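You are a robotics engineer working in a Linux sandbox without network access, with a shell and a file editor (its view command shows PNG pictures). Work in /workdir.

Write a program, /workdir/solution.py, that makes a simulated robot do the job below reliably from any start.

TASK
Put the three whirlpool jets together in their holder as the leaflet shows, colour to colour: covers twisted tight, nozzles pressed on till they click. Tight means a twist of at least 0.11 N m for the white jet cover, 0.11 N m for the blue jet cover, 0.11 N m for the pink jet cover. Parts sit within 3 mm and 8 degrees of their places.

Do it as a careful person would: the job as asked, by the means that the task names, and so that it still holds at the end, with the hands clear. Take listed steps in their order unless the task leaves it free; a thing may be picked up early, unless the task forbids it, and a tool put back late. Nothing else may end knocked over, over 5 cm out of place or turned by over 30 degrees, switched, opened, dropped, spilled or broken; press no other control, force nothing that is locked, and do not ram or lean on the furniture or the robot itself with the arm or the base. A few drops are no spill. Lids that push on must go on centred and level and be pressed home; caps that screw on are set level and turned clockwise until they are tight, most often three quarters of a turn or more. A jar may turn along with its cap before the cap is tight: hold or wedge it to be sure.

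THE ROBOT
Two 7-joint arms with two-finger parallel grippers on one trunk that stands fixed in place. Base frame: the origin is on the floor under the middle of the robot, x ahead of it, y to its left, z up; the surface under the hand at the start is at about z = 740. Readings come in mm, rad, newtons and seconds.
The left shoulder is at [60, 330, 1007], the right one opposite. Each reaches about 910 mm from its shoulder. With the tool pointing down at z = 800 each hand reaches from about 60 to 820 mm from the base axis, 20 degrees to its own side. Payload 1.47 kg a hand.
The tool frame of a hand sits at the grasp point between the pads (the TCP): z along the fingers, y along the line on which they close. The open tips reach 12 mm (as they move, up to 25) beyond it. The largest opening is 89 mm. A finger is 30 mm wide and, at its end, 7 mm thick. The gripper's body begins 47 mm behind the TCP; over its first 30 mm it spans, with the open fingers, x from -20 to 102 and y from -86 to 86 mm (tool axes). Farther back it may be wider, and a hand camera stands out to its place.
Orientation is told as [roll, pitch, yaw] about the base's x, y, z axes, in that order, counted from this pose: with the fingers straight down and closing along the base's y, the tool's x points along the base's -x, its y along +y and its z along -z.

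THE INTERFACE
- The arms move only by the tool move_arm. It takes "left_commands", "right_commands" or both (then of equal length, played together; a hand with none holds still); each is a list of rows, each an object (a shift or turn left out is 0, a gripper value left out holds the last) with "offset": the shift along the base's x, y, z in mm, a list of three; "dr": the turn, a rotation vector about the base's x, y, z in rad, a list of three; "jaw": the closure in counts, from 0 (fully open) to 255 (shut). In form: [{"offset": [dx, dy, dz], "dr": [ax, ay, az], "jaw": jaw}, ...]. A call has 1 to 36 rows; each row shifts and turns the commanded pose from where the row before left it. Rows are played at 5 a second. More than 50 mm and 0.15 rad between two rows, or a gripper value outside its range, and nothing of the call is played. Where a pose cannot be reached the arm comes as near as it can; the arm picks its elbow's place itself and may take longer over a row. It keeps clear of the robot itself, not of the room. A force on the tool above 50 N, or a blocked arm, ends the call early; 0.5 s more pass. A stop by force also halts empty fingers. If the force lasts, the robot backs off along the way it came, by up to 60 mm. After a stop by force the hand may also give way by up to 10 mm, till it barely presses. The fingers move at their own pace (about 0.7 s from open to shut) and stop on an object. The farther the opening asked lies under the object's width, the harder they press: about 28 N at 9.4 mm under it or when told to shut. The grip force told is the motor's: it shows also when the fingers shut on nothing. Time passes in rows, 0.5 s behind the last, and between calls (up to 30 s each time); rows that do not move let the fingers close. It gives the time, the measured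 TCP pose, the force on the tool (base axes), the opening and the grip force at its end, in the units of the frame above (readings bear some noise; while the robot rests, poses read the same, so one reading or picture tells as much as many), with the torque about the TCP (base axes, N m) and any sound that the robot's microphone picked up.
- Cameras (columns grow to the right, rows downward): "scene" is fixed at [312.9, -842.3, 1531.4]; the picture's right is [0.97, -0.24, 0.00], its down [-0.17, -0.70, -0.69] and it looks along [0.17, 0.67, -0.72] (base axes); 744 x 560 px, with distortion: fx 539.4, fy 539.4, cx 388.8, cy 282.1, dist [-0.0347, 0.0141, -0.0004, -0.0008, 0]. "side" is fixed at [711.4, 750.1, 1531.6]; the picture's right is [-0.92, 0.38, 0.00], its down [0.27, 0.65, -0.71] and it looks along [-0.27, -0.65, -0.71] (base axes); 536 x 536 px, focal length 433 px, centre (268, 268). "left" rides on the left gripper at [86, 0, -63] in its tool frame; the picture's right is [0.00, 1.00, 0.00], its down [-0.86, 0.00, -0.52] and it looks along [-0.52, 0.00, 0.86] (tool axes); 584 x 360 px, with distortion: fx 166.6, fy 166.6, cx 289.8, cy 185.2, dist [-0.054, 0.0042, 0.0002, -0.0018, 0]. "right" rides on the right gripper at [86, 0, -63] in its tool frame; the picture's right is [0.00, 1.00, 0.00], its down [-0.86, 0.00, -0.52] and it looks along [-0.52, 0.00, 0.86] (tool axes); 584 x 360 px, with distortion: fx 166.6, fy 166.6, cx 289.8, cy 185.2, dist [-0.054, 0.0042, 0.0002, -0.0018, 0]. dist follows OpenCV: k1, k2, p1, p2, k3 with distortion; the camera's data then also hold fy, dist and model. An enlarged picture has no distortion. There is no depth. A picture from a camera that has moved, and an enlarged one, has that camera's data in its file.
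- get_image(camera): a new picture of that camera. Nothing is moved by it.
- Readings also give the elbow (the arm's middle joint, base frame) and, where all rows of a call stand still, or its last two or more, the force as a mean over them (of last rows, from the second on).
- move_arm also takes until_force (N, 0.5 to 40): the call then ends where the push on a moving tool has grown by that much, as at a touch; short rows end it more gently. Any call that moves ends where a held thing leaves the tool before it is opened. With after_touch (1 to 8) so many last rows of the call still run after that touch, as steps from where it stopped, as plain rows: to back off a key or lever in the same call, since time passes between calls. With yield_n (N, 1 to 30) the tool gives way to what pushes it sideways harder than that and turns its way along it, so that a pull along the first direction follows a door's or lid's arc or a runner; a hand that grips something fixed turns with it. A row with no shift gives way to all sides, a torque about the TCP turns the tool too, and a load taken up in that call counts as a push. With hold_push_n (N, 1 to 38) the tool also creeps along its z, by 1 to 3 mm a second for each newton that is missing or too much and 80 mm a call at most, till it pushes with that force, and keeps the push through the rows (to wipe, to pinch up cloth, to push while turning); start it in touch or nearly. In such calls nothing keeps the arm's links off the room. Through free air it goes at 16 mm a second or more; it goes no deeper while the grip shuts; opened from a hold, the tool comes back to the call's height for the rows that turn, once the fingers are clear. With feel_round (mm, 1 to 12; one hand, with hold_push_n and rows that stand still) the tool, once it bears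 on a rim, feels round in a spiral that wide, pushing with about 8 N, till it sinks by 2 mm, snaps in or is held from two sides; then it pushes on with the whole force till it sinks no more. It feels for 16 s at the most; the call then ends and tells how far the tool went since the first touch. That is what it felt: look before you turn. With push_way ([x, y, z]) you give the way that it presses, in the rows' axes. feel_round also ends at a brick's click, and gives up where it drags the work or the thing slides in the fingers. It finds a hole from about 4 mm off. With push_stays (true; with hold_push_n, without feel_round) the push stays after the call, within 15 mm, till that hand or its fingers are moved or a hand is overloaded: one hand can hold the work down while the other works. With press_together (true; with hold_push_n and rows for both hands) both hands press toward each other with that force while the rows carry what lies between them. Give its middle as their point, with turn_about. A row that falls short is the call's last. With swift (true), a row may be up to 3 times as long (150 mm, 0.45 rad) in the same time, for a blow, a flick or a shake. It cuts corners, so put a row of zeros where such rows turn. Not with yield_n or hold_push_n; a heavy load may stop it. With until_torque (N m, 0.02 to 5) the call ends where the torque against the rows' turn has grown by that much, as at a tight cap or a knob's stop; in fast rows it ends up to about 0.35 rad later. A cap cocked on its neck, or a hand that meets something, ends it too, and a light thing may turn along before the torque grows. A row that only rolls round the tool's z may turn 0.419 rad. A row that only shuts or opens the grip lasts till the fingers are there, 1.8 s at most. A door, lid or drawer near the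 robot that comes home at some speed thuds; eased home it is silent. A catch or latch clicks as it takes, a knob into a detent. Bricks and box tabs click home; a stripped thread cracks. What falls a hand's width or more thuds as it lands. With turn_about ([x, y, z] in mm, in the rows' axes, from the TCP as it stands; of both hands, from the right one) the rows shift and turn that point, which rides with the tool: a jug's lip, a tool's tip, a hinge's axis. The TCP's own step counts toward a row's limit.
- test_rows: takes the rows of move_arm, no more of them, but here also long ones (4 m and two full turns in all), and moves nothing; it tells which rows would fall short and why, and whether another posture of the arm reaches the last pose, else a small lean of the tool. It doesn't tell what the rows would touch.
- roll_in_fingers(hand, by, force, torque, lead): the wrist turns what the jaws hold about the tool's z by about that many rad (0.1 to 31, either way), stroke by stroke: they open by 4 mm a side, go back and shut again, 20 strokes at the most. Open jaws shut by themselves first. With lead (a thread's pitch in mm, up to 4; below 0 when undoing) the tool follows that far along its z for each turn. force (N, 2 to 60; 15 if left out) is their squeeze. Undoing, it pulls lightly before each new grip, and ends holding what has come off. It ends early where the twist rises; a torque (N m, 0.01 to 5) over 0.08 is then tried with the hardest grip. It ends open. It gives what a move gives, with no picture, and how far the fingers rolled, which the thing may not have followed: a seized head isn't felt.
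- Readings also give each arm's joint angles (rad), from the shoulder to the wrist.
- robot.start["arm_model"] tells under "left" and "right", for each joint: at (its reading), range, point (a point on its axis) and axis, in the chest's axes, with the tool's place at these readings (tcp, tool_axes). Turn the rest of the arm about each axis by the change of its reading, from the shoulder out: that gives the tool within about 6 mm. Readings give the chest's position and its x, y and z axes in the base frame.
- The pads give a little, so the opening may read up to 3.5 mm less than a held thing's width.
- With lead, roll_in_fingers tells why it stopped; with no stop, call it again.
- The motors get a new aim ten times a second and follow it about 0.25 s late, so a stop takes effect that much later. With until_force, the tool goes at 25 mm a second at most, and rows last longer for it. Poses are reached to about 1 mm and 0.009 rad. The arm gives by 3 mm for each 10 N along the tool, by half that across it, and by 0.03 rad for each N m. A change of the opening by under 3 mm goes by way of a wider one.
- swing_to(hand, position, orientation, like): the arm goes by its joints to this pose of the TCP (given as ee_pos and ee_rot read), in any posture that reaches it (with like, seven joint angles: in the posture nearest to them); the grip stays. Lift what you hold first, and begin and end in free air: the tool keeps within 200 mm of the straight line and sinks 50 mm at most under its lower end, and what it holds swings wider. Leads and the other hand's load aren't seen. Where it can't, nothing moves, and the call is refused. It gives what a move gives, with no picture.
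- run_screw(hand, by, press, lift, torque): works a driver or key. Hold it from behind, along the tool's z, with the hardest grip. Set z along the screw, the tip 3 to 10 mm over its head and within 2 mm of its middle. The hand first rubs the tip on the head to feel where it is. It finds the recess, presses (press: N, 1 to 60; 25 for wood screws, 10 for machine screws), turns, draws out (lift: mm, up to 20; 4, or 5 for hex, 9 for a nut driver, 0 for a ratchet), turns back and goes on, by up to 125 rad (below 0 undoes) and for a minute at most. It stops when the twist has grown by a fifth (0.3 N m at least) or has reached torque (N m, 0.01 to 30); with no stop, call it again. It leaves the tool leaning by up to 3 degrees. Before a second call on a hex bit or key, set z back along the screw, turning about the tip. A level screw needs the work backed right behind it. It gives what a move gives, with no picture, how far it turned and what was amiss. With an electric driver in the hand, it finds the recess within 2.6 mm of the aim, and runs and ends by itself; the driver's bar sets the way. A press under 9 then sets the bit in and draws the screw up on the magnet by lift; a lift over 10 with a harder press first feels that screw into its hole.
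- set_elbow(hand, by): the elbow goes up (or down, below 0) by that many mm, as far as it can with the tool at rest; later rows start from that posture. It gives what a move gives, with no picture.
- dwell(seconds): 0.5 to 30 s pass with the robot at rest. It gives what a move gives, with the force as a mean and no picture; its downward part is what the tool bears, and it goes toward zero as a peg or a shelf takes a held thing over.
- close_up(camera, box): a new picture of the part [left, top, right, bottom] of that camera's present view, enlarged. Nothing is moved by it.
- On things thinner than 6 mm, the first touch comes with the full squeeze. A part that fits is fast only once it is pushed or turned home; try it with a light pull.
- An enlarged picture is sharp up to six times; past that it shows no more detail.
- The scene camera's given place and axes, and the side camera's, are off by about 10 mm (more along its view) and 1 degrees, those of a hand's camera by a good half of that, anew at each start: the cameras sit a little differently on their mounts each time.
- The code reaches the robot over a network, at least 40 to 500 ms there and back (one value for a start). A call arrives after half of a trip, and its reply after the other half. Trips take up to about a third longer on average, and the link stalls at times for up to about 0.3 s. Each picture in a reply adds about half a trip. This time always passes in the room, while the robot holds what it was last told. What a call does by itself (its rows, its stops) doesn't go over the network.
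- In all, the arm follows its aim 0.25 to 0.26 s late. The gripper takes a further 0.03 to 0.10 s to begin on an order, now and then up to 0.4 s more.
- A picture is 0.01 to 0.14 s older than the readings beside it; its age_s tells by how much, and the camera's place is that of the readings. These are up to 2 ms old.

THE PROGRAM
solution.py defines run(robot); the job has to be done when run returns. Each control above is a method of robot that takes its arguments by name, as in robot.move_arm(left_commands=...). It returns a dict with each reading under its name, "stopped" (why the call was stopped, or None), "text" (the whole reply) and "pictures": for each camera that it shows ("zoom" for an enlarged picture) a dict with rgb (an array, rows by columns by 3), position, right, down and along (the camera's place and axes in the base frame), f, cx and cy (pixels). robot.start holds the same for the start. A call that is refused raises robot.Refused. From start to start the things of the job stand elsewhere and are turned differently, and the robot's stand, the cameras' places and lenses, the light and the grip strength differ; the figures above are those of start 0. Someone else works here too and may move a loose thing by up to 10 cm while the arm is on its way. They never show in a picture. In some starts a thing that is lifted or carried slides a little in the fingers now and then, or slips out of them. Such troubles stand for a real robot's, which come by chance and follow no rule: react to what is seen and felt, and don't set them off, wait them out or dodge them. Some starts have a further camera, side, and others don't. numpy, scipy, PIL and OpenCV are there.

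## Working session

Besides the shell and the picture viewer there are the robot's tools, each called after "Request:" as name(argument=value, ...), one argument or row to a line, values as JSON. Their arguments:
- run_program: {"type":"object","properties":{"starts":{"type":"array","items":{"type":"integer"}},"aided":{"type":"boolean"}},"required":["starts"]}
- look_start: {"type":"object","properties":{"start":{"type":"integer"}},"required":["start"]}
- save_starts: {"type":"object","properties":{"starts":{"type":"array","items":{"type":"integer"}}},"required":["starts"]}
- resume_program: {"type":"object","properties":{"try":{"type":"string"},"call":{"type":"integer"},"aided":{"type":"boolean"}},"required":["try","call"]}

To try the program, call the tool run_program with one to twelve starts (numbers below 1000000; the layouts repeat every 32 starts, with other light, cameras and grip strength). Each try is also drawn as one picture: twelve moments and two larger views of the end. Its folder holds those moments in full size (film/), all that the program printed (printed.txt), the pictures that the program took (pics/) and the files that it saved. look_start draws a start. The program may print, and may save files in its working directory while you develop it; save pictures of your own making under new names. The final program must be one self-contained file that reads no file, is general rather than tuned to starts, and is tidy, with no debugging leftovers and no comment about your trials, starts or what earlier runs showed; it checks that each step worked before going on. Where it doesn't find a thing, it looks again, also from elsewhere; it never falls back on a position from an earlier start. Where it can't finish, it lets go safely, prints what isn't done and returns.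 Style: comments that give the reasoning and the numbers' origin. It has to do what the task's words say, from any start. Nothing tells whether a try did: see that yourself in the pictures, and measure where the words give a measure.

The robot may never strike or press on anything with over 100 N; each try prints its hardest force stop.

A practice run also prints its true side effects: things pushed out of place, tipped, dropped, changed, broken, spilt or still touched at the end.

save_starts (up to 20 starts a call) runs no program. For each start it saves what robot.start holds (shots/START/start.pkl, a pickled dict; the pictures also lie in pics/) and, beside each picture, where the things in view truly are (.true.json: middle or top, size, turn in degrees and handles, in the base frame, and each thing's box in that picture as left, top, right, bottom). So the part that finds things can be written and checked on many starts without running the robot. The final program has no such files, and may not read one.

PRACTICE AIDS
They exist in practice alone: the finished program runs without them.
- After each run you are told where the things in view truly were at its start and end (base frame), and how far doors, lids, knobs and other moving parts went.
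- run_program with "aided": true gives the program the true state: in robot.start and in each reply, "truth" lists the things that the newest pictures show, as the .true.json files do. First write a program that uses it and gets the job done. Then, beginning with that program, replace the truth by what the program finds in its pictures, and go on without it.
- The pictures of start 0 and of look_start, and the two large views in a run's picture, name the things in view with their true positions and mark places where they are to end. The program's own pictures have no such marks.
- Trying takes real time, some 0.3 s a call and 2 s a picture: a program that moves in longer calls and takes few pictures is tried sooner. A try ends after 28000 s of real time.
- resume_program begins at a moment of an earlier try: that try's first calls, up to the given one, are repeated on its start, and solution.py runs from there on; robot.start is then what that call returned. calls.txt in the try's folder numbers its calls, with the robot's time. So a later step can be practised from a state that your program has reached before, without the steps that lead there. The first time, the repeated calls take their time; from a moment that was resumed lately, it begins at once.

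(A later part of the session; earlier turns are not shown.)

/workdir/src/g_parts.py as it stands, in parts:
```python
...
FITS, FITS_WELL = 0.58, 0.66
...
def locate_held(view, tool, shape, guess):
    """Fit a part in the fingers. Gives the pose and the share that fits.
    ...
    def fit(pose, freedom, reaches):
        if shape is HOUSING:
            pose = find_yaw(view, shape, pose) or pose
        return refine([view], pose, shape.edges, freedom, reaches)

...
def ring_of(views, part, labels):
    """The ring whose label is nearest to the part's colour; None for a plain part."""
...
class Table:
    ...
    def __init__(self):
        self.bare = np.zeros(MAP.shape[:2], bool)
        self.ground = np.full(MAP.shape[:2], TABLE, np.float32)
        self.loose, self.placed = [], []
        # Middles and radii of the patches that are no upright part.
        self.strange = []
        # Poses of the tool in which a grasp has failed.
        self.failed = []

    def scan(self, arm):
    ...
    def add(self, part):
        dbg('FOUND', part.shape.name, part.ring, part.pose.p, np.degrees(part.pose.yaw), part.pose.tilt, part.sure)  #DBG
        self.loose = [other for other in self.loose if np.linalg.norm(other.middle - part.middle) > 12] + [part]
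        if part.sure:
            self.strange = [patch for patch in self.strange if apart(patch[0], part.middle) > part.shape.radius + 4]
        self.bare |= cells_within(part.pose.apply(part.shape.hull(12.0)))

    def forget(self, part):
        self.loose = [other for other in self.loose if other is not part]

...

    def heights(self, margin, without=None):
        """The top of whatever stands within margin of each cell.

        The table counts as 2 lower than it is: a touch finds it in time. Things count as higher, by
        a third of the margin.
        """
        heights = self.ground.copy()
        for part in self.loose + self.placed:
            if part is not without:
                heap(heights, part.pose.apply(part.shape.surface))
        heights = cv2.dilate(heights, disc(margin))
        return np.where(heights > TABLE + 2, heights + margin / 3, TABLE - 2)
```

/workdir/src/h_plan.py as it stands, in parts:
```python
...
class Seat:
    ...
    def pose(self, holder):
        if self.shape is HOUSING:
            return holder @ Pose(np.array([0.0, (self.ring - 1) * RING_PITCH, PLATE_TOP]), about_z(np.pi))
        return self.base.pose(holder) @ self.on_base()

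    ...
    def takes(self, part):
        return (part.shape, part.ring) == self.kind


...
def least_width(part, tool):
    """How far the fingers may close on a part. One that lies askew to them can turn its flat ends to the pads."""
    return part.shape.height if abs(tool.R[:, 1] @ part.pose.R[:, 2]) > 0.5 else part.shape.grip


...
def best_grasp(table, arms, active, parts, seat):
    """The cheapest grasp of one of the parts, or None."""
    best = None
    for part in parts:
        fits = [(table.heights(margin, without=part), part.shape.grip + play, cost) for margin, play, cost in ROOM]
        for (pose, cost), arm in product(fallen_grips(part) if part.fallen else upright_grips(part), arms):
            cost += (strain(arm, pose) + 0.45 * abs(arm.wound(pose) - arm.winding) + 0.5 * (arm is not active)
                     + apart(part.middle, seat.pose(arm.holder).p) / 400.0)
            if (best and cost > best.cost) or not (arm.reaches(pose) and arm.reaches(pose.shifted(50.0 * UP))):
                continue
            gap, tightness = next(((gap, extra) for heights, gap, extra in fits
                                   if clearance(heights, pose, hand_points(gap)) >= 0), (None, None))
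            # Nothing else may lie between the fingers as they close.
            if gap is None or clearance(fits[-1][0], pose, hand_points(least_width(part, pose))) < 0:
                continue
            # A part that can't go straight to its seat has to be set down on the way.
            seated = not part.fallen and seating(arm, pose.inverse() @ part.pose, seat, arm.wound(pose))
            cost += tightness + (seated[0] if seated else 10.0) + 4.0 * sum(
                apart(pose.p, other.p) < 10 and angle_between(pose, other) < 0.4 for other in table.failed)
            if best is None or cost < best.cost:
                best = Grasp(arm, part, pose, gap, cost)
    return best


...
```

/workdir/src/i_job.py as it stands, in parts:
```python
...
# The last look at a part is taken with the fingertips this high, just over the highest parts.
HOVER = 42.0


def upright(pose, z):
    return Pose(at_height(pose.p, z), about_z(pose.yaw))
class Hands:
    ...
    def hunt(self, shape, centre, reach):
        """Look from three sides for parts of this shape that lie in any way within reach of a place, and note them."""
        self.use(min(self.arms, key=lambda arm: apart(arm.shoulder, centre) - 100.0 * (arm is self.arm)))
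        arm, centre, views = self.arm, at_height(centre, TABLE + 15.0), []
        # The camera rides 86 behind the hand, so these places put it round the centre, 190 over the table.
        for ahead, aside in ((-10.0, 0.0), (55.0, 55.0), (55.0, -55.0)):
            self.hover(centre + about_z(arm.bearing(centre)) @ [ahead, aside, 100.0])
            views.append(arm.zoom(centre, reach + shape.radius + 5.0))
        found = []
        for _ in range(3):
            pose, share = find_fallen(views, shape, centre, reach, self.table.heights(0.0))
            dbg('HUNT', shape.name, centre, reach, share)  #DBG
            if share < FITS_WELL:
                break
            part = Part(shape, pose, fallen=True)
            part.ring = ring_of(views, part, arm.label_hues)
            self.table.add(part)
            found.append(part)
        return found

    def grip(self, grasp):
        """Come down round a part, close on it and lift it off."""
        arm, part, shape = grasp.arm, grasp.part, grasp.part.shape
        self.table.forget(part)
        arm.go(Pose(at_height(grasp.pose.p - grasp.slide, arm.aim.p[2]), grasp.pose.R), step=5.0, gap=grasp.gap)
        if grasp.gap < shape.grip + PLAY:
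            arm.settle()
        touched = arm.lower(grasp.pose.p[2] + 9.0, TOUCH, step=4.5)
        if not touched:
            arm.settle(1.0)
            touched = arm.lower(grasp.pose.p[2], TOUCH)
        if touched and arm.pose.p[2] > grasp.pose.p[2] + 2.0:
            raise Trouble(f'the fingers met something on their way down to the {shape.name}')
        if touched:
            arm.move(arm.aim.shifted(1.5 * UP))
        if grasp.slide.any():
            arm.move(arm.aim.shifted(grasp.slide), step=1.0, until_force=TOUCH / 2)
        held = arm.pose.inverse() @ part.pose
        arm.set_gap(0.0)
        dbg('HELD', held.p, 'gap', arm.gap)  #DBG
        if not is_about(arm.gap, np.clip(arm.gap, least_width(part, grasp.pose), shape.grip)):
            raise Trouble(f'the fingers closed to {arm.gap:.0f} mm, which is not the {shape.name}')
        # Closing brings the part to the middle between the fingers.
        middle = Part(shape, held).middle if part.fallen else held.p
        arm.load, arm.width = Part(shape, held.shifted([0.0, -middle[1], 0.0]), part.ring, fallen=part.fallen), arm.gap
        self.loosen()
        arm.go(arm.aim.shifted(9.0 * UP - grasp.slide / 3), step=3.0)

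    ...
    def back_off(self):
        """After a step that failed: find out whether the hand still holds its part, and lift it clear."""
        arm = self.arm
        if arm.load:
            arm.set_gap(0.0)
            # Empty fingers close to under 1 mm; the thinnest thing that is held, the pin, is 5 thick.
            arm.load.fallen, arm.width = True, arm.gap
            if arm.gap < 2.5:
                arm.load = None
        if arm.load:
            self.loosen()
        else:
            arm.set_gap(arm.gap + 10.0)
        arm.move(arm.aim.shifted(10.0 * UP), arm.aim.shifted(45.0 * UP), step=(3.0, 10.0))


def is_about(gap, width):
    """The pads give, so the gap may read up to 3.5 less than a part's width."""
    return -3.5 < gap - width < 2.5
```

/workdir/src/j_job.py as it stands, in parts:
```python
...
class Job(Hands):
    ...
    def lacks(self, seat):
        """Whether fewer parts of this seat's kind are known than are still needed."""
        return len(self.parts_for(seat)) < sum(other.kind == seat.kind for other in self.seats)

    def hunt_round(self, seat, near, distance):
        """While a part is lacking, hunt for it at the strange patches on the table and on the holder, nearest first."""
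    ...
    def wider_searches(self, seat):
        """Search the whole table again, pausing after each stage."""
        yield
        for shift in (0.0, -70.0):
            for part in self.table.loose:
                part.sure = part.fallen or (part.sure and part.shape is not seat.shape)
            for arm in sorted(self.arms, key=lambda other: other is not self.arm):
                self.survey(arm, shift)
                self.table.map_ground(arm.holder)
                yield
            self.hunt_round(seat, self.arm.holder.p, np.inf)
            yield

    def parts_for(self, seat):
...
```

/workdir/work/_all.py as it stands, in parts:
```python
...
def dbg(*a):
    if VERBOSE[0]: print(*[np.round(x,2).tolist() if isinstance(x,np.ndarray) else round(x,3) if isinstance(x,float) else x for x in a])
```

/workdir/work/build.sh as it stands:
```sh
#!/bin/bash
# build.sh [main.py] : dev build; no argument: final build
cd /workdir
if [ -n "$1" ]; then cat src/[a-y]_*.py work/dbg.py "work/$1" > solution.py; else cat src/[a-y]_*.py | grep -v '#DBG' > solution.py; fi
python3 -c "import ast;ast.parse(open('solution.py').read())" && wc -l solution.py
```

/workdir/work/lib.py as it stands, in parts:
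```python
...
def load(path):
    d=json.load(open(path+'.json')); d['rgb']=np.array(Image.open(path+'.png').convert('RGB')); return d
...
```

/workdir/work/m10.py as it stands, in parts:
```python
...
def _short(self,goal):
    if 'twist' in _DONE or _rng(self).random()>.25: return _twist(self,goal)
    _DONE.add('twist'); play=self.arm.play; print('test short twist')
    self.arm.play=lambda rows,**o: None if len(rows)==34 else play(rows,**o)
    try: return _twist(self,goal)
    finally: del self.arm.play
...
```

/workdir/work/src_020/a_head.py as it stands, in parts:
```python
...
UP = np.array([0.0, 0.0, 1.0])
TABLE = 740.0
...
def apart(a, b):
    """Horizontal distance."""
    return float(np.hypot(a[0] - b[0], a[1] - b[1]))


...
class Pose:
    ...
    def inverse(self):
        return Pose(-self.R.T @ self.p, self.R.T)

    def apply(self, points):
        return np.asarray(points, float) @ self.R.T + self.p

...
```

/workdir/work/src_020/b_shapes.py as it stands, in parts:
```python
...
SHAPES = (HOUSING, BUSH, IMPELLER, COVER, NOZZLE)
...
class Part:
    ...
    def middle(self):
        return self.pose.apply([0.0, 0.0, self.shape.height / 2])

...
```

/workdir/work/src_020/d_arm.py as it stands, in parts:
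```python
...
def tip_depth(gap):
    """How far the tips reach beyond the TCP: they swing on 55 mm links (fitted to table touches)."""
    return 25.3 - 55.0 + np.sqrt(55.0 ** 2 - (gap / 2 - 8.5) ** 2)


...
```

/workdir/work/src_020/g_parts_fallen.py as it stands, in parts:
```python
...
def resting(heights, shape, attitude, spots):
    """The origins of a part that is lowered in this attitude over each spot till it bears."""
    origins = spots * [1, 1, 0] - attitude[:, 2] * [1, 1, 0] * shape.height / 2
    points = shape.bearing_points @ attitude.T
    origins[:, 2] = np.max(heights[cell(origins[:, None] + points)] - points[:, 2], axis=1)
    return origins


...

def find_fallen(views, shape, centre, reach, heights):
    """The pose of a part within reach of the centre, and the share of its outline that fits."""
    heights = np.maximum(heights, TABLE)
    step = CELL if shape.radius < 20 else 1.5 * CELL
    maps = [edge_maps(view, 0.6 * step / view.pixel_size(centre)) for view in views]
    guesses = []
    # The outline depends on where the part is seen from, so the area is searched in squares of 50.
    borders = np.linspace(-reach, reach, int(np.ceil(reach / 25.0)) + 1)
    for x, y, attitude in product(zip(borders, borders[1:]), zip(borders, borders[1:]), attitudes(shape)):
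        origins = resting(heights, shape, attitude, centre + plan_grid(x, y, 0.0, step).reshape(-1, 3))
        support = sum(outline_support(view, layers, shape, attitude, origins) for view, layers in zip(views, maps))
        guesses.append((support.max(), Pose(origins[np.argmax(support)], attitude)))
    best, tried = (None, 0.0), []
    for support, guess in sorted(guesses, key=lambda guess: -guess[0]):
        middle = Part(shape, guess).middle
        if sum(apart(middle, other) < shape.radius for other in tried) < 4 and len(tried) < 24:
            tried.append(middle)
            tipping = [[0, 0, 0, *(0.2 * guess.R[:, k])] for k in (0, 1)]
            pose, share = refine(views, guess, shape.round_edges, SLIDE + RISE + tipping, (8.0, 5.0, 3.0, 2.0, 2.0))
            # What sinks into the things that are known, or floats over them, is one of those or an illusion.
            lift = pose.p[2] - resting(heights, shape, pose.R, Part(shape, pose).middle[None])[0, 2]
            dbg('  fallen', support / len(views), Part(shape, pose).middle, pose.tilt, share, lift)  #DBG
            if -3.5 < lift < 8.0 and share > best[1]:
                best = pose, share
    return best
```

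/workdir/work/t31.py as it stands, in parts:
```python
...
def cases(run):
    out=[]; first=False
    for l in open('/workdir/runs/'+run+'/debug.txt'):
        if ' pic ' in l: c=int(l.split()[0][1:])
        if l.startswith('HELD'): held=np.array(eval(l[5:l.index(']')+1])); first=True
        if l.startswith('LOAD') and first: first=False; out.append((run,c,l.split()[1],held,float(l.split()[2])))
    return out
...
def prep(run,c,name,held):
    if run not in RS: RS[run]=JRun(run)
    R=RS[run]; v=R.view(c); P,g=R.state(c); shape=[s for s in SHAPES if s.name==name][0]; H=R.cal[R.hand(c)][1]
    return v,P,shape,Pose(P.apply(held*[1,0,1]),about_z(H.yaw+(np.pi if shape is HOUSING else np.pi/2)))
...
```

```bash
cd /workdir; ls runs | tr '\n' ' '; echo; grep -h '^LOAD' runs/0{16,17,18,19,20}_*/debug.txt | awk '{print $2,$3}' | python3 -c "
import sys,collections,numpy as np
D=collections.defaultdict(list)
for l in sys.stdin:
    n,s=l.split(); D[n].append(float(s))
for n,v in D.items(): print(n,len(v),np.sort(v)[:10].round(2),np.percentile(v,[10,25,50]).round(2))
"; cat work/m8.py; cat work/lib.py | head -80
```

```text
002_start0 003_start3 004_start0 005_start0 006_start0 006_start10 006_start13 006_start15 006_start4 006_start6 007_start13 007_start4 008_start0 009_start0 010_start0 011_start1 011_start12 011_start2 011_start3 011_start5 011_start9 012_start0 012_start1 012_start12 012_start9 013_start9 014_start1 014_start12 014_start13 014_start2 014_start3 014_start4 014_start5 014_start9 015_start4 016_start34 016_start35 016_start36 016_start38 016_start39 016_start40 016_start42 016_start43 016_start46 016_start47 017_start35 017_start36 017_start38 017_start43 017_start47 018_start33 018_start36 018_start37 018_start39 018_start40 018_start46 019_start32 020_start64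 020_start66 020_start73 020_start77 
housing 98 [0.42 0.45 0.46 0.46 0.48 0.48 0.51 0.51 0.52 0.54] [0.54 0.73 0.87]
bush 61 [0.78 0.84 0.86 0.87 0.87 0.9  0.9  0.91 0.91 0.91] [0.9  0.93 0.96]
impeller 52 [0.6  0.61 0.66 0.67 0.69 0.7  0.7  0.71 0.71 0.72] [0.7  0.74 0.77]
cover 43 [0.42 0.44 0.44 0.55 0.67 0.67 0.68 0.71 0.76 0.78] [0.67 0.82 0.86]
nozzle 63 [0.76 0.84 0.84 0.84 0.84 0.89 0.92 0.94 0.94 0.94] [0.92 0.95 0.97]
# drops chosen parts over the holder, then lets the normal recovery work
_approach=Job.approach; _DROPPED=set(); _RNG=[]
def _dropping(self,seat):
    arm=self.arm
    if not _RNG:
        st=self.link.robot.start; _RNG.append(np.random.default_rng(int(abs(st['left_ee_pos'][0]*10)+abs(st['right_ee_pos'][1]*10))+_SEED))
    rng=_RNG[0]
    if seat not in _DROPPED:
        _DROPPED.add(seat)
        if rng.random()<_P[seat.shape.name]:
            for _ in range(200):
                spot=arm.holder.apply([rng.uniform(-85,70),rng.uniform(-200,200),0])
                if arm.side*spot[1]>-120: break
            a=rng.uniform(0,7); R=tool_axes(arm.bearing(spot)+arm.side*np.clip(arm.winding,.8,5.4))
            A=Pose(at_height(spot-level(a,60),TABLE),R); B=Pose(at_height(spot+level(a,40),TABLE),R); z=self.safe_height(A,B)
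            self.travel(Pose(at_height(A.p,z),R))
            rows=[{'offset':level(a,25).tolist()} for _ in range(4)]; rows[2]['jaw']=jaw_counts(arm.gap+14)
            arm.play(rows); arm.aim=arm.pose
            dbg('DROP',seat.shape.name,spot); print('test drop',seat.shape.name,spot.round())
            raise Trouble('test drop')
    return _approach(self,seat)
Job.approach=_dropping
_SEED=0; _P=dict(housing=.25,bush=.35,impeller=.35,cover=.35,nozzle=.5)
_run=run
def run(robot):
    try: _run(robot)
    finally: _save(robot)
import glob, json, pickle, sys, time
from PIL import Image
import os
if os.path.exists("/workdir/work/a.png"): os.remove("/workdir/work/a.png")
_src=''.join(open(f).read() for f in sorted(glob.glob('/workdir/src/[a-y]_*.py')))
open('/workdir/work/_all.py','w').write(_src+'''
VERBOSE=[True]
def dbg(*a):
    if VERBOSE[0]: print(*[np.round(x,2).tolist() if isinstance(x,np.ndarray) else round(x,3) if isinstance(x,float) else x for x in a])
''')
from _all import *
def load(path):
    d=json.load(open(path+'.json')); d['rgb']=np.array(Image.open(path+'.png').convert('RGB')); return d
def over(view,items,sc=2,gam=.7):
    im=cv2.resize((255*(view.rgb/255.)**gam).astype(np.uint8),None,fx=sc,fy=sc,interpolation=cv2.INTER_CUBIC)
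    for pose,e,col in items:
        for u in (view.outline(pose,e)[1]+.5)*sc-.5: cv2.circle(im,(int(round(u[0])),int(round(u[1]))),1 if sc>1 else 0,col,-1)
    return im
def tile(ims,cols,out='/workdir/work/a.png'):
    h=max(i.shape[0] for i in ims); w=max(i.shape[1] for i in ims)
    W=np.zeros((h*((len(ims)+cols-1)//cols),w*cols,3),np.uint8)
    for k,i in enumerate(ims): W[h*(k//cols):h*(k//cols)+i.shape[0],w*(k%cols):w*(k%cols)+i.shape[1]]=i
    Image.fromarray(W).save(out)
def picmap(run):
    s,log=pickle.load(open(run+'/log.pkl','rb'))
    files=[f[:-4] for f in sorted(glob.glob(run+'/pics/*.png'),key=lambda f:int(os.path.basename(f).split('_')[0])) if not os.path.basename(f).startswith('000')]
    calls=[i+1 for i,l in enumerate(log) if l[3]]
    return dict(zip(calls[::-1],files[::-1])),log
class Run:
    """offline access to a run's pictures with calibration"""
    def __init__(s,run):
        s.dir='/workdir/runs/'+run; s.m,s.log=picmap(s.dir); s.cal={}
        f=s.dir+'/cal.pkl'
        if os.path.exists(f): s.cal=pickle.load(open(f,'rb')); return
        h0=max((find_holder(View(load(s.dir+'/pics/000_'+h))) for h in('left','right')),key=lambda x:x[1])[0]
        for h in('left','right'):
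            try: s.cal[h]=calibrate(h0,[s.view(c,np.zeros(6)) for c in s.zooms(h)[:5]])
            except Trouble as t: print(h,t)
        pickle.dump(s.cal,open(f,'wb'))
    def zooms(s,h): return [c for c in sorted(s.m) if s.log[c-1][1]['camera']==h and s.log[c-1][0]=='close_up']
    def hand(s,c): return s.log[c-1][1]['camera']
    def state(s,c):
        r=[l[2] for l in s.log[:c] if 'left_ee_pos' in l[2]][-1]; h=s.hand(c)
        return Pose(np.array(r[h+'_ee_pos']),Rotation.from_euler('xyz',r[h+'_ee_rot']).as_matrix()@tool_axes(0)),r[h+'_finger_gap']
    def view(s,c,M=None):
        c=min(k for k in s.m if k>=c)
        if M is None: M=s.cal[s.hand(c)][0]
        v=View(load(s.m[c]),M); P,g=s.state(c); mg=.7 if M.any() else 10
        for corners in hand_hulls(g): v.cover(P.apply(corners+mg*np.sign(corners-corners.mean(0))))
        return v
    def wides(s): return [c for c in sorted(s.m) if s.log[c-1][0]=='get_image' and s.hand(c) in('left','right')]
def truth(st): return json.load(open('/workdir/shots/%d/pics/000_scene.true.json'%st))['things']
def logpics(run,pat):
    """call numbers of the pictures just before debug lines that start with pat"""
    out=[];last=None
    for l in open('/workdir/runs/'+run+'/debug.txt'):
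        if ' pic ' in l: last=int(l.split()[0][1:])
        if l.startswith(pat) and last not in out: out.append(last)
    return out
class JRun(Run):
    def __init__(s,run):
        s.dir='/workdir/runs/'+run; s.m,s.log=picmap(s.dir)
        cp=pickle.load(open(sorted(glob.glob(s.dir+'/cp_*.pkl'))[0],'rb'))
        s.cal={h:(a[0],Pose(a[1],a[2])) for h,a in zip(('left','right'),cp['arms'])}
def restore(run,call=None):
    """Table and arms from a checkpoint"""
    d='/workdir/runs/'+run+'/'; cps=sorted(int(f.split('cp_')[1][:-4]) for f in glob.glob(d+'cp_*.pkl'))
    call=call or cps[-1]; cp=pickle.load(open(d+'cp_%d.pkl'%call,'rb')); cp0=pickle.load(open(d+'cp_%d.pkl'%cps[0],'rb'))
    s,log=pickle.load(open(d+'log.pkl','rb')); s['pictures']={h:load(d+'pics/000_'+h) for h in('left','right')}
    class Rb: start=s
    link=Link(Rb); link.reply=[l[2] for l in log[:call] if 'left_ee_pos' in l[2]][-1]
    for a,c in zip(link.arms,cp['arms']): a.mount,a.holder,a.table_hue,a.label_hues,a.aim=c[0],Pose(c[1],c[2]),c[3],c[4],Pose(c[5],c[6])
    T=Table(); un=lambda b:np.unpackbits(b)[:T.bare.size].reshape(T.bare.shape).astype(bool)
    T.bare=un(cp0['bare']); T.map_ground(link.arms[1].holder); T.bare=un(cp['bare'])
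    mk=lambda n,p,R,ring:Part([s for s in SHAPES if s.name==n][0],Pose(p,R),ring)
    T.loose=[mk(*x) for x in cp['loose']]; T.placed=[mk(*x) for x in cp['placed']]
    return T,link
def mapim(T,sc=.6):
    im=cv2.applyColorMap(np.clip((T.heights(3)-738)*1.5,0,255).astype(np.uint8),cv2.COLORMAP_JET)[...,::-1].copy(); im[~T.bare&(T.heights(3)<740)]=60
    return cv2.resize(im[::-1,::-1].copy(),None,fx=sc,fy=sc,interpolation=cv2.INTER_AREA)
```

```bash
cd /workdir/work; cat > t34.py <<'EOF'
from t31 import *
def real(a):
    run,c,name,held,sh=a
    try:
        v,P,shape,guess=prep(run,c,name,held); t0=time.time(); p,s=locate_held(v,P,shape,guess)
    except Exception as e: return None
    L=P.inverse()@p; slid=L.inverse().apply(tip_depth(shape.grip)*UP)[2]-shape.tips
    return name,run[2:],c,round(sh,2),round(s,2),round(slid,1),round(np.pi-L.tilt,2),((p.p-guess.p)@P.R).round(1).tolist(),round(time.time()-t0,1)
if __name__=='__main__':
    A=[x for r in sorted(os.listdir('/workdir/runs')) if r[:3] in('016','017','018','020') for x in cases(r)]
    with Pool(2) as p: O=[o for o in p.map(real,A) if o]
    for n in [s.name for s in SHAPES]:
        o=[x for x in O if x[0]==n]; print(n,len(o),'share',np.percentile([x[4] for x in o],[0,10,50]),'slid',np.percentile([x[5] for x in o],[0,10,50,90,100]),'tilt',np.percentile([x[6] for x in o],[50,90,100]),'t',np.mean([x[8] for x in o]).round(1))
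        for x in o:
            if x[4]<.66 or abs(x[5])>1.5 or x[6]>.05: print('   ',*x[1:8])
EOF
time python3 t34.py
```

```text
housing 72 share [0.84  0.861 0.92 ] slid [-1.5  -0.6   0.05  0.99  2.8 ] tilt [0.005 0.01  0.02 ] t 0.4
    6_start35 122 0.51 0.97 2.8 0.0 [0.4, -0.4, 2.8]
    8_start46 134 0.48 0.97 2.4 0.02 [1.3, 0.6, 1.7]
bush 61 share [0.82 0.9  0.95] slid [-1.7 -0.7 -0.2  0.5  0.8] tilt [0.   0.01 0.03] t 0.1
    0_start64 412 0.78 0.97 -1.7 0.03 [0.7, 0.8, -2.2]
impeller 52 share [0.67  0.741 0.81 ] slid [-2.8 -1.1  0.   0.8  1.4] tilt [0.01 0.04 0.07] t 0.5
    6_start35 315 0.61 0.74 -2.0 0.05 [-0.1, -0.2, -1.2]
    0_start66 494 0.71 0.81 -2.8 0.05 [-0.2, -0.5, -0.7]
    0_start77 510 0.6 0.77 -2.1 0.07 [-0.5, -0.5, -1.6]
cover 42 share [0.69  0.841 0.895] slid [-2.1  -0.89 -0.15  0.7  14.6 ] tilt [0.01 0.01 0.06] t 0.2
    6_start35 362 0.55 0.93 5.6 0.01 [0.2, 0.3, 5.5]
    6_start38 323 0.92 0.91 -2.1 0.01 [0.5, -0.8, 0.0]
    0_start64 751 0.44 0.69 14.6 0.06 [-0.0, -1.4, 15.5]
    0_start77 556 0.42 0.93 9.0 0.0 [-0.1, -0.6, 8.9]
nozzle 62 share [0.86 0.94 0.97] slid [-1.2  -0.6  -0.05  0.6   1.6 ] tilt [0.01 0.01 0.02] t 0.1
    0_start77 959 0.83 1.0 1.6 0.0 [0.2, 0.2, 1.1]
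real	0m45.243s
user	1m23.484s
sys	0m2.871s
```

```bash
cd /workdir; cat > work/ed.py <<'EOF'
def sub(path, old, new):
    path='/workdir/src/'+path
    s=open(path).read()
    assert s.count(old)==1, (s.count(old), path, old[:70])
    open(path,'w').write(s.replace(old,new))
EOF
cd work; python3 - <<'EOF'
from ed import sub
sub('g_parts.py','''    def heights(self, margin, without=None):''','''    def heights(self, margin, without=()):''')
sub('g_parts.py','''            if part is not without:
''','''            if part not in without:
''')
sub('h_plan.py','table.heights(margin, without=part)','table.heights(margin, [part])')
sub('g_parts.py','''        # Poses of the tool in which a grasp has failed.
        self.failed = []
''','''        # Fallen parts that fit only poorly, each with its share; a last resort.
        self.doubtful = []
        # Poses of the tool in which a grasp has failed, and fallen parts that weren't there to be gripped.
        self.failed, self.phantoms = [], []
''')
sub('g_parts.py','''        self.loose = [other for other in self.loose if np.linalg.norm(other.middle - part.middle) > 12] + [part]
        if part.sure:
            self.strange = [patch for patch in self.strange if apart(patch[0], part.middle) > part.shape.radius + 4]
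''','''        self.loose = [other for other in self.loose if np.linalg.norm(other.middle - part.middle) > 12]
        if part.sure:
            self.loose = [other for other in self.loose
                          if other.sure or apart(other.middle, part.middle) > part.shape.radius]
            self.strange = [patch for patch in self.strange if apart(patch[0], part.middle) > part.shape.radius + 4]
        self.loose.append(part)
''')
sub('g_parts_fallen.py','''def find_fallen(views, shape, centre, reach, heights):
    """The pose of a part within reach of the centre, and the share of its outline that fits."""
    heights = np.maximum(heights, TABLE)
''','''def find_fallen(views, shape, centre, reach, table):
    """The pose of a part within reach of the centre, and the share of its outline that fits."""
    # What was seen only poorly may be a piece of the very part that is sought.
    heights = np.maximum(table.heights(0.0, [part for part in table.loose if not part.sure]), TABLE)
''')
sub('g_parts_fallen.py','''            lift = pose.p[2] - resting(heights, shape, pose.R, Part(shape, pose).middle[None])[0, 2]
            dbg('  fallen', support / len(views), Part(shape, pose).middle, pose.tilt, share, lift)  #DBG
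            if -3.5 < lift < 8.0 and share > best[1]:
''','''            middle = Part(shape, pose).middle
            lift = pose.p[2] - resting(heights, shape, pose.R, middle[None])[0, 2]
            dbg('  fallen', support / len(views), middle, pose.tilt, share, lift)  #DBG
            known = any(part.shape is shape and np.linalg.norm(part.middle - middle) < 6 for part in table.phantoms)
            if -4.5 < lift < 8.0 and share > best[1] and not known:
''')
sub('i_job.py','''            pose, share = find_fallen(views, shape, centre, reach, self.table.heights(0.0))
            dbg('HUNT', shape.name, centre, reach, share)  #DBG
            if share < FITS_WELL:
                break
            part = Part(shape, pose, fallen=True)
            part.ring = ring_of(views, part, arm.label_hues)
            self.table.add(part)
''','''            pose, share = find_fallen(views, shape, centre, reach, self.table)
            dbg('HUNT', shape.name, centre, reach, share)  #DBG
            if share < FITS:
                break
            part = Part(shape, pose, ring_of(views, Part(shape, pose), arm.label_hues), fallen=True)
            if share < FITS_WELL:
                self.table.doubtful.append((share, part))
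                break
            self.table.add(part)
''')
sub('i_job.py','''        if not is_about(arm.gap, np.clip(arm.gap, least_width(part, grasp.pose), shape.grip)):
''','''        if not is_about(arm.gap, np.clip(arm.gap, least_width(part, grasp.pose), shape.grip)):
            if part.fallen and arm.gap < EMPTY:
                self.table.phantoms.append(part)
''')
sub('i_job.py','''            # Empty fingers close to under 1 mm; the thinnest thing that is held, the pin, is 5 thick.
            arm.load.fallen, arm.width = True, arm.gap
            if arm.gap < 2.5:
''','''            arm.load.fallen, arm.width = True, arm.gap
            if arm.gap < EMPTY:
''')
sub('i_job.py','''HOVER = 42.0
''','''HOVER = 42.0
# Empty fingers close to under 1 mm; the thinnest thing that is held, the pin, is 5 thick.
EMPTY = 2.5
''')
sub('j_job.py','''            self.hunt_round(seat, self.arm.holder.p, np.inf)
            yield
''','''            self.table.doubtful = []
            self.hunt_round(seat, self.arm.holder.p, np.inf)
            yield
            for _, part in sorted(self.table.doubtful, key=lambda fit: -fit[0]):
                if self.lacks(seat) and seat.takes(part):
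                    self.table.add(part)
            yield
''')
EOF
grep -n "find_fallen\|heights(" t18.py t20.py t22.py t28.py drops.py | head; sed -n 1,60p t20.py
```

```text
t18.py:10:    pose,share=find_fallen(V,shape,r['centre'],75.,T.heights(0.))
t20.py:11:    pose,share=find_fallen(V,shape,r['centre'],75.,T.heights(0.))
t20.py:13:    p2,s2=find_fallen(V,shape,r['centre'],75.,T.heights(0.))
t22.py:13:    p,s=find_fallen(V,shape,c,reach,T.heights(0.)); return p.p,p.R
import sys; sys.path.insert(0,'/workdir/work')
from drops import *
import _all
_all.VERBOSE[0]=False
D=drops()
def one(k):
    r=D[k]; R=r['R']; shape=[s for s in SHAPES if s.name==r['shape']][0]
    T,link=restore(r['run']); mk=lambda n,p,Rm,ring:Part([s for s in SHAPES if s.name==n][0],Pose(p,Rm),ring)
    T.loose=[mk(*x) for x in r['loose']]; T.placed=[mk(*x) for x in r['placed']]
    V=[R.view(c) for c in r['calls']]
    pose,share=find_fallen(V,shape,r['centre'],75.,T.heights(0.))
    part=Part(shape,pose); T.loose.append(part)
    p2,s2=find_fallen(V,shape,r['centre'],75.,T.heights(0.))
    low=pose.apply(shape.surface)[:,2].min()
    up=[round(locate(v,shape,Pose(at_height(part.middle,low)),12.)[1],2) for v in V]
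    return '%d %s %.2f tilt %.0f | second %.2f %s | as upright %s'%(k,shape.name,share,np.degrees(pose.tilt),s2,Part(shape,p2).middle.round() if p2 else None,up)
from multiprocessing import Pool
with Pool(2) as p: print('\n'.join(p.map(one,range(len(D)))))
```

```bash
cd /workdir/work; sed -i 's/75.,T.heights(0.))/75.,T)/; s/reach,T.heights(0.))/reach,T)/' t18.py t20.py t22.py; time python3 t20.py | cut -c1-90; cd ..; sed -i 's/^_SEED=0; _OFF=.2; _P=.*/_SEED=0; _OFF=.2; _P=dict(housing=0,bush=.2,impeller=.5,cover=.25,nozzle=.1)/; s/_rng(self).random()>.25/_rng(self).random()>.6/' work/m10.py; bash work/build.sh m10.py
```

```text
0 bush 0.78 tilt 1 | second 0.53 [ 480. -103.  752.] | as upright [0.85, 0.77, 0.7]
1 bush 0.73 tilt 1 | second 0.51 [637.  42. 758.] | as upright [0.79, 0.7, 0.89]
2 impeller 0.78 tilt 37 | second 0.54 [608. 119. 774.] | as upright [0.45, 0.44, 0.39]
3 impeller 0.77 tilt 45 | second 0.56 [505. -22. 779.] | as upright [0.51, 0.47, 0.53]
4 impeller 0.78 tilt 1 | second 0.51 [548. 181. 776.] | as upright [0.9, 0.7, 0.9]
5 nozzle 0.88 tilt 175 | second 0.54 [595. -55. 770.] | as upright [0.49, 0.47, 0.41]
6 nozzle 0.87 tilt 0 | second 0.54 [462. 135. 752.] | as upright [0.99, 0.93, 0.82]
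7 nozzle 0.90 tilt 177 | second 0.78 [568. -58. 756.] | as upright [0.48, 0.37, 0.65]
8 nozzle 0.85 tilt 2 | second 0.58 [482. -91. 755.] | as upright [0.83, 0.91, 0.93]
9 nozzle 0.80 tilt 1 | second 0.51 [482. 158. 755.] | as upright [0.99, 0.81, 0.93]
10 nozzle 0.87 tilt 1 | second 0.37 [ 565. -112.  790.] | as upright [0.87, 0.91, 0.95]
11 nozzle 0.87 tilt 0 | second 0.54 [483. -57. 755.] | as upright [0.99, 0.89, 0.98]
12 nozzle 0.83 tilt 1 | second 0.82 [484.  19. 756.] | as upright [0.94, 0.86, 0.9]
13 nozzle 0.90 tilt 142 | second 0.43 [544. -71. 779.] | as upright [0.43, 0.35, 0.37]
14 nozzle 0.76 tilt 142 | second 0.46 [ 620. -136.  761.] | as upright [0.45, 0.34, 0.48]
15 nozzle 0.79 tilt 2 | second 0.52 [ 541. -190.  782.] | as upright [1.0, 0.97, 0.84]
16 cover 0.86 tilt 8 | second 0.43 [543. -52. 800.] | as upright [0.3, 0.49, 0.68]
17 cover 0.94 tilt 27 | second 0.36 [549.  50. 797.] | as upright [0.37, 0.37, 0.29]
18 cover 0.93 tilt 26 | second 0.40 [563.  30. 813.] | as upright [0.34, 0.38, 0.43]
19 housing 0.97 tilt 9 | second 0.36 [475. 284. 809.] | as upright [0.43, 0.56, 0.56]
20 housing 0.86 tilt 11 | second 0.32 [534. 201. 807.] | as upright [0.43, 0.49, 0.46]
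21 bush 0.71 tilt 1 | second 0.45 [483. 210. 761.] | as upright [0.82, 0.64, 0.69]
22 bush 0.84 tilt 1 | second 0.64 [584. -56. 757.] | as upright [0.84, 0.8, 0.88]
2187 solution.py
real	7m17.203s
user	13m43.159s
sys	0m1.269s
```

Request:
run_program(
  starts=[73,66,64],
)

```text
start 73: the program ran to its end; ended at 1725 s after 843 calls; force stops 0; side effects: none; picture: runs/021_start73/film.png
truly, at the start (base frame, mm): white jet housing middle [547.0, 497.0, 756.0], turned 45.0 degrees; ceramic bush middle [648.0, -105.0, 744.0], turned 41.0 degrees; impeller middle [673.0, 274.0, 752.0], turned -177.0 degrees; blue jet housing middle [550.0, 302.0, 756.0], turned 173.0 degrees; ceramic bush middle [653.0, -197.0, 744.0], turned -148.0 degrees; impeller middle [374.0, -18.0, 752.0], turned -98.0 degrees; pink jet housing middle [682.0, 411.0, 756.0], turned 180.0 degrees; ceramic bush middle [789.0, 317.0, 744.0], turned -7.0 degrees; impeller middle [840.0, 255.0, 752.0], turned -34.0 degrees; white jet cover middle [654.0, -298.0, 756.0], turned -132.0 degrees; white nozzle middle [849.0, -334.0, 749.0], turned 50.0 degrees; white nozzle middle [740.0, -154.0, 749.0], turned -57.0 degrees; blue jet cover middle [588.0, -469.0, 756.0], turned 51.0 degrees; blue nozzle middle [716.0, 77.0, 749.0], turned 137.0 degrees; blue nozzle middle [645.0, 17.0, 749.0], turned 118.0 degrees; pink jet cover middle [462.0, -307.0, 756.0], turned 43.0 degrees
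truly, at the end (base frame, mm): white jet housing middle [546.0, 125.0, 764.0], turned -91.0 degrees; ceramic bush middle [550.0, 125.0, 756.0], turned -17.0 degrees; impeller middle [550.0, 125.0, 772.0], turned -171.0 degrees; blue jet housing middle [546.0, 0.0, 764.0], turned -89.0 degrees; impeller middle [551.0, -125.0, 772.0], turned -120.0 degrees; pink jet housing middle [546.0, -125.0, 764.0], turned -91.0 degrees; ceramic bush middle [551.0, 0.0, 756.0], turned -28.0 degrees; impeller middle [551.0, 0.0, 772.0], turned -30.0 degrees; white jet cover middle [550.0, 125.0, 784.0], turned 90.0 degrees; white nozzle middle [550.0, 91.0, 789.0], turned -70.0 degrees; white nozzle middle [550.0, 159.0, 789.0], turned -92.0 degrees; blue jet cover middle [551.0, 0.0, 784.0], turned 92.0 degrees; blue nozzle middle [552.0, -34.0, 789.0], turned -104.0 degrees; blue nozzle middle [549.0, 34.0, 789.0], turned 32.0 degrees; pink jet cover middle [550.0, -125.0, 784.0], turned -91.0 degrees; pink nozzle middle [550.0, -159.0, 789.0], turned -53.0 degrees
78 s: test calibration failure.
287 s: the housing has shifted in the fingers.
test offset bush [ 0.4 -2.2  0. ]
test drop impeller [-40. -39.   0.]
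507 s: test drop.
test offset impeller [-1.6  2.4  0. ]
test drop impeller [ 34. -60.   0.]
707 s: test drop.
test offset cover [ 2.3 -0.2  0. ]
test short twist
860 s: the cover did not come tight; it turned by 134 degrees.
test offset cover [ 0.5 -2.1  0. ]
test drop nozzle [-1. 61.  0.]
1089 s: test drop.
test drop nozzle [-11.  60.   0.]
1462 s: test drop.
test offset nozzle [0.9 1.9 0. ]
All three jets are put together.

start 66: the program ran to its end; ended at 1798 s after 931 calls; force stops 0; side effects: none; picture: runs/021_start66/film.png
truly, at the start (base frame, mm): white jet housing middle [693.0, 377.0, 756.0], turned 51.0 degrees; ceramic bush middle [478.0, -15.0, 744.0], turned 96.0 degrees; impeller middle [862.0, 238.0, 752.0], turned -12.0 degrees; blue jet housing middle [470.0, 241.0, 756.0], turned -135.0 degrees; ceramic bush middle [567.0, 213.0, 744.0], turned -142.0 degrees; impeller middle [792.0, -152.0, 752.0], turned -14.0 degrees; pink jet housing middle [711.0, 190.0, 756.0], turned 179.0 degrees; ceramic bush middle [720.0, -97.0, 744.0], turned -78.0 degrees; impeller middle [732.0, -6.0, 752.0], turned 126.0 degrees; white jet cover middle [775.0, -394.0, 756.0], turned -44.0 degrees; white nozzle middle [763.0, -90.0, 749.0], turned 129.0 degrees; white nozzle middle [725.0, -176.0, 749.0], turned -24.0 degrees; blue jet cover middle [505.0, -533.0, 756.0], turned 27.0 degrees; blue nozzle middle [682.0, -168.0, 749.0], turned 25.0 degrees; blue nozzle middle [772.0, -278.0, 749.0], turned 53.0 degrees; pink jet cover middle [432.0, -204.0, 756.0], turned -103.0 degrees
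truly, at the end (base frame, mm): white jet housing middle [596.0, 75.0, 764.0], turned -90.0 degrees; ceramic bush middle [600.0, 75.0, 756.0], turned 117.0 degrees; impeller middle [600.0, -174.0, 772.0], turned -103.0 degrees; blue jet housing middle [596.0, -50.0, 764.0], turned -89.0 degrees; ceramic bush middle [600.0, -175.0, 756.0], turned 157.0 degrees; impeller middle [600.0, 75.0, 772.0], turned -1.0 degrees; pink jet housing middle [596.0, -175.0, 764.0], turned -89.0 degrees; ceramic bush middle [601.0, -50.0, 756.0], turned -119.0 degrees; impeller middle [601.0, -50.0, 772.0], turned 106.0 degrees; white jet cover middle [600.0, 75.0, 784.0], turned 89.0 degrees; white nozzle middle [600.0, 41.0, 789.0], turned -7.0 degrees; white nozzle middle [601.0, 109.0, 789.0], turned -99.0 degrees; blue jet cover middle [601.0, -50.0, 784.0], turned -89.0 degrees; blue nozzle middle [600.0, -16.0, 789.0], turned 115.0 degrees; blue nozzle middle [601.0, -84.0, 789.0], turned -21.0 degrees; pink jet cover middle [600.0, -175.0, 784.0], turned -89.0 degrees
64 s: test calibration failure.
132 s: the left hand did not get through: stopped in row 1 (left hand): the held thing left the tool; the commanded pose is now the measured one.
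test drop impeller [ 32. -43.   0.]
509 s: test drop.
test offset impeller [-1.9 -0.7  0. ]
688 s: the left hand did not get through: stopped in row 6 (left hand): the held thing left the tool; the commanded pose is now the measured one.
test drop impeller [-19. 124.   0.]
767 s: test drop.
911 s: the right hand did not get through: stopped in row 5 (right hand): the held thing left the tool; the commanded pose is now the measured one.
1297 s: the right hand did not get through: stopped in row 6 (right hand): the held thing left the tool; the commanded pose is now the measured one.
test offset cover [1.8 1.6 0. ]
test offset nozzle [-1.  -2.7  0. ]
All three jets are put together.

start 64: the program ran to its end; ended at 1807 s after 907 calls; force stops 0; side effects: none; picture: runs/021_start64/film.png
truly, at the start (base frame, mm): white jet housing middle [458.0, 445.0, 756.0], turned 57.0 degrees; ceramic bush middle [563.0, 182.0, 744.0], turned -5.0 degrees; impeller middle [725.0, 183.0, 752.0], turned -102.0 degrees; blue jet housing middle [410.0, 284.0, 756.0], turned -88.0 degrees; ceramic bush middle [846.0, 159.0, 744.0], turned -105.0 degrees; impeller middle [663.0, 110.0, 752.0], turned 0.0 degrees; pink jet housing middle [654.0, 355.0, 756.0], turned -103.0 degrees; ceramic bush middle [403.0, -103.0, 744.0], turned 85.0 degrees; impeller middle [653.0, -34.0, 752.0], turned -134.0 degrees; white jet cover middle [647.0, -532.0, 756.0], turned -125.0 degrees; white nozzle middle [743.0, -265.0, 749.0], turned -133.0 degrees; white nozzle middle [434.0, 52.0, 749.0], turned 46.0 degrees; blue jet cover middle [420.0, -478.0, 756.0], turned 122.0 degrees; blue nozzle middle [418.0, -188.0, 749.0], turned 35.0 degrees; blue nozzle middle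 [739.0, 46.0, 749.0], turned -12.0 degrees; pink jet cover middle [578.0, -304.0, 756.0], turned 33.0 degrees
truly, at the end (base frame, mm): white jet housing middle [546.0, 75.0, 764.0], turned -90.0 degrees; impeller middle [551.0, -51.0, 772.0], turned -103.0 degrees; blue jet housing middle [546.0, -50.0, 764.0], turned -90.0 degrees; impeller middle [551.0, 75.0, 772.0], turned -26.0 degrees; pink jet housing middle [545.0, -175.0, 764.0], turned -91.0 degrees; ceramic bush middle [549.0, -176.0, 756.0], turned 66.0 degrees; impeller middle [549.0, -175.0, 772.0], turned -154.0 degrees; white jet cover middle [551.0, 75.0, 784.0], turned 91.0 degrees; white nozzle middle [551.0, 41.0, 789.0], turned -148.0 degrees; white nozzle middle [550.0, 109.0, 789.0], turned 166.0 degrees; blue jet cover middle [550.0, -50.0, 784.0], turned -90.0 degrees; blue nozzle middle [551.0, -16.0, 789.0], turned -160.0 degrees; blue nozzle middle [550.0, -84.0, 789.0], turned 105.0 degrees; pink jet cover middle [549.0, -176.0, 784.0], turned -89.0 degrees; pink nozzle middle [549.0, -142.0, 789.0], turned 168.0 degrees; pink nozzle middle [550.0, -210.0, 789.0], turned -109.0 degrees
19 s: test calibration failure.
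164 s: the left hand did not get through: stopped in row 8 (left hand): the held thing left the tool; the commanded pose is now the measured one.
test offset housing [2.7 1.2 0. ]
282 s: the housing stopped 7 mm over its seat.
345 s: the housing is not seen where it was.
test offset housing [-2.1 -0.1  0. ]
test offset bush [2.8 0.8 0. ]
test offset impeller [2.1 0.4 0. ]
test drop cover [-42.  72.   0.]
677 s: test drop.
test offset cover [-0.3 -2.4  0. ]
test offset cover [-2.4  1.4  0. ]
test drop cover [-46. 108.   0.]
897 s: test drop.
test short twist
1007 s: the cover did not come tight; it turned by 134 degrees.
test offset nozzle [ 0.8 -2.1  0. ]
test drop nozzle [ 11. -65.   0.]
1314 s: test drop.
All three jets are put together.
```

```bash
cd /workdir; for s in 73 66 64; do echo == $s; grep -E "^(SLID|LOOSENED|TWIST|TROUBLE|HUNT)" runs/021_start$s/debug.txt | awk '$1!="SLID" || $2>1.5 || $2<-1.5 || $3>0.06' | cut -c1-130 | grep -v "^HUNT" ; done
```

```text
== 73
TROUBLE test calibration failure
SLID 1.13 0.102
SLID 1.021 0.199
TROUBLE the housing has shifted in the fingers
TROUBLE test drop
TROUBLE test drop
TWIST None 2.333 2.023
TROUBLE the cover did not come tight; it turned by 134 degrees
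LOOSENED
TWIST stopped in row 25 (right hand): the torque grew by the amount asked; the commanded pose is now the measured one 3.145 -0.198
TWIST stopped in row 25 (right hand): the torque grew by the amount asked; the commanded pose is now the measured one 3.152 -0.395
TWIST stopped in row 25 (right hand): the torque grew by the amount asked; the commanded pose is now the measured one 3.141 0.2
TROUBLE test drop
TROUBLE test drop
== 66
TROUBLE test calibration failure
TROUBLE the left hand did not get through: stopped in row 1 (left hand): the held thing left the tool; the commanded pose is now t
TROUBLE test drop
TROUBLE the left hand did not get through: stopped in row 6 (left hand): the held thing left the tool; the commanded pose is now t
TROUBLE test drop
TROUBLE the right hand did not get through: stopped in row 5 (right hand): the held thing left the tool; the commanded pose is now
TROUBLE the right hand did not get through: stopped in row 6 (right hand): the held thing left the tool; the commanded pose is now
TWIST stopped in row 25 (right hand): the torque grew by the amount asked; the commanded pose is now the measured one 3.156 0.199
TWIST stopped in row 26 (right hand): the torque grew by the amount asked; the commanded pose is now the measured one 3.184 -0.746
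TWIST stopped in row 25 (right hand): the torque grew by the amount asked; the commanded pose is now the measured one 3.148 0.026
== 64
TROUBLE test calibration failure
TROUBLE the left hand did not get through: stopped in row 8 (left hand): the held thing left the tool; the commanded pose is now t
TROUBLE the housing stopped 7 mm over its seat
TROUBLE the housing is not seen where it was
SLID -0.302 0.09
TROUBLE test drop
TWIST stopped in row 25 (right hand): the torque grew by the amount asked; the commanded pose is now the measured one 3.157 0.101
TWIST stopped in row 25 (right hand): the torque grew by the amount asked; the commanded pose is now the measured one 3.148 0.596
TROUBLE test drop
TWIST None 2.34 0.598
TROUBLE the cover did not come tight; it turned by 134 degrees
LOOSENED
TWIST stopped in row 26 (right hand): the torque grew by the amount asked; the commanded pose is now the measured one 3.168 -0.027
TROUBLE test drop
SLID -1.54 0.005
```

View /workdir/runs/021_start73/film.png

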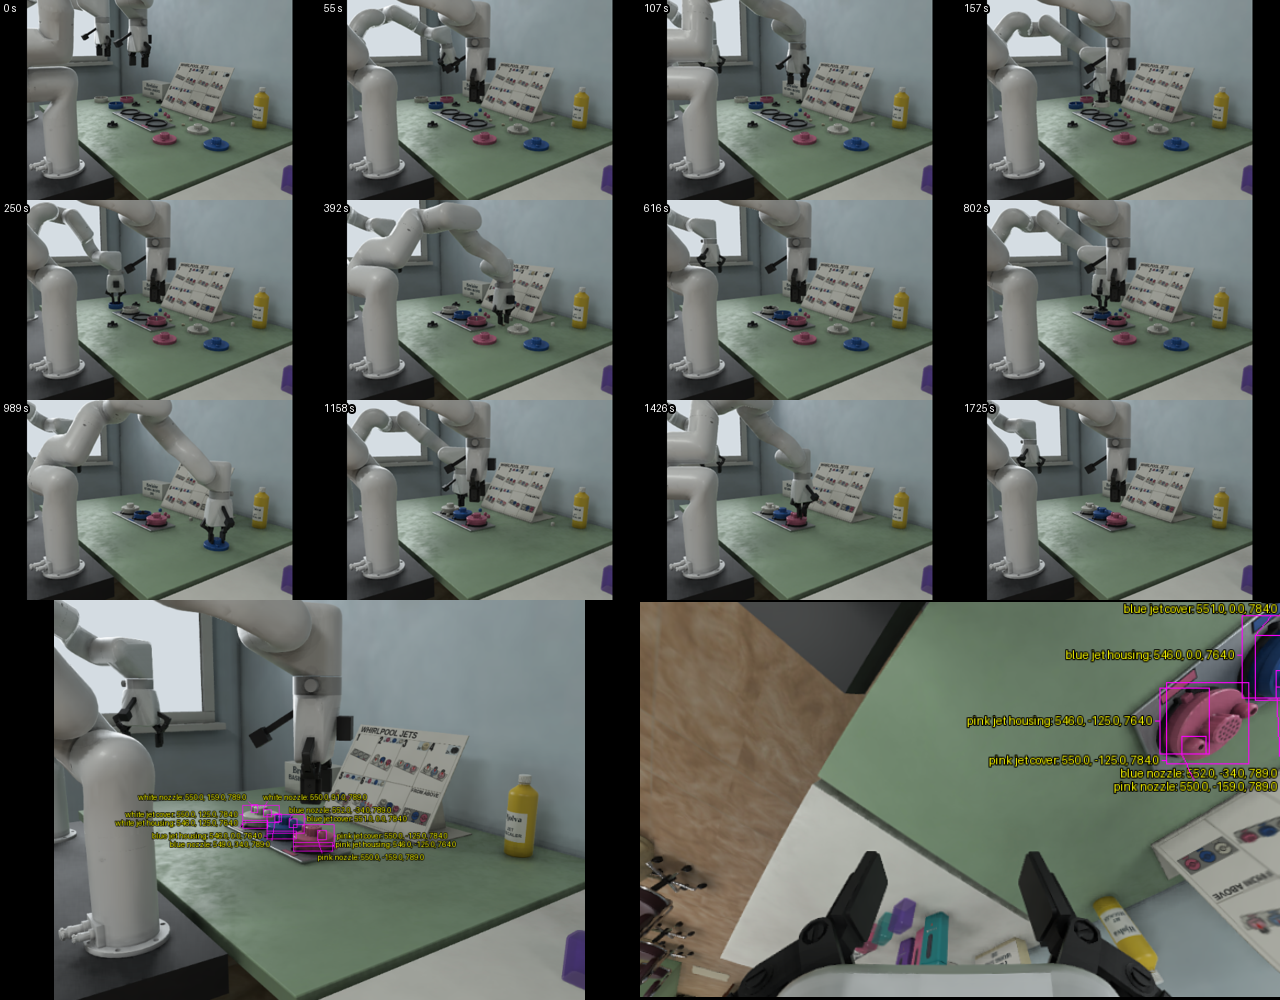

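```bash
cd /workdir; bash work/build.sh; awk 'length>120{print FILENAME": "FNR": "length}' solution.py; cat > work/lint.py <<'EOF'
import ast,re,collections,builtins
src=open('/workdir/solution.py').read(); T=ast.parse(src)
used=collections.Counter(n.id for n in ast.walk(T) if isinstance(n,ast.Name) and isinstance(n.ctx,ast.Load))
used+=collections.Counter(n.attr for n in ast.walk(T) if isinstance(n,ast.Attribute) and isinstance(n.ctx,ast.Load))
for n in ast.walk(T):
    if isinstance(n,(ast.FunctionDef,ast.ClassDef)) and not used[n.name] and not n.name.startswith('__'): print('unused def',n.name)
    if isinstance(n,ast.Attribute) and isinstance(n.ctx,ast.Store) and not used[n.attr]: print('unused attr',n.attr)
    if isinstance(n,ast.alias) and not used[(n.asname or n.name)]: print('unused import',n.name)
glob=set(dir(builtins))
for n in T.body:
    if isinstance(n,(ast.FunctionDef,ast.ClassDef)): glob.add(n.name)
    elif isinstance(n,(ast.Import,ast.ImportFrom)): glob|={a.asname or a.name for a in n.names}
    else:
        for t in ast.walk(n):
            if isinstance(t,ast.Name) and isinstance(t.ctx,ast.Store):
                glob.add(t.id)
                if not used[t.id]: print('unused const',t.id)
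def funcs(body):
    for n in body:
        if isinstance(n,ast.FunctionDef): yield n
        if isinstance(n,ast.ClassDef): yield from funcs(n.body)
for f in funcs(T.body):
    st={n.id for n in ast.walk(f) if isinstance(n,ast.Name) and isinstance(n.ctx,ast.Store)}|{a.arg for a in ast.walk(f) if isinstance(a,ast.arg)}|{n.name for n in ast.walk(f) if isinstance(n,(ast.FunctionDef,ast.ExceptHandler)) and n is not f}
    ld={n.id for n in ast.walk(f) if isinstance(n,ast.Name) and isinstance(n.ctx,ast.Load)}
    if st-ld-{'_','self',None}: print(f.name,'unused local',st-ld-{'_','self',None})
    if ld-st-glob: print(f.name,'UNDEFINED',ld-st-glob)
    if (st&glob)-{'_'}: print(f.name,'shadows',st&glob)
EOF
python3 work/lint.py
```

```text
2090 solution.py
solution.py: 1308: 124
solution.py: 1825: 132
solution.py: 1830: 123
solution.py: 1995: 121
plan_grid shadows {'cell'}
silhouette shadows {'run'}
find_holder shadows {'cell'}
```

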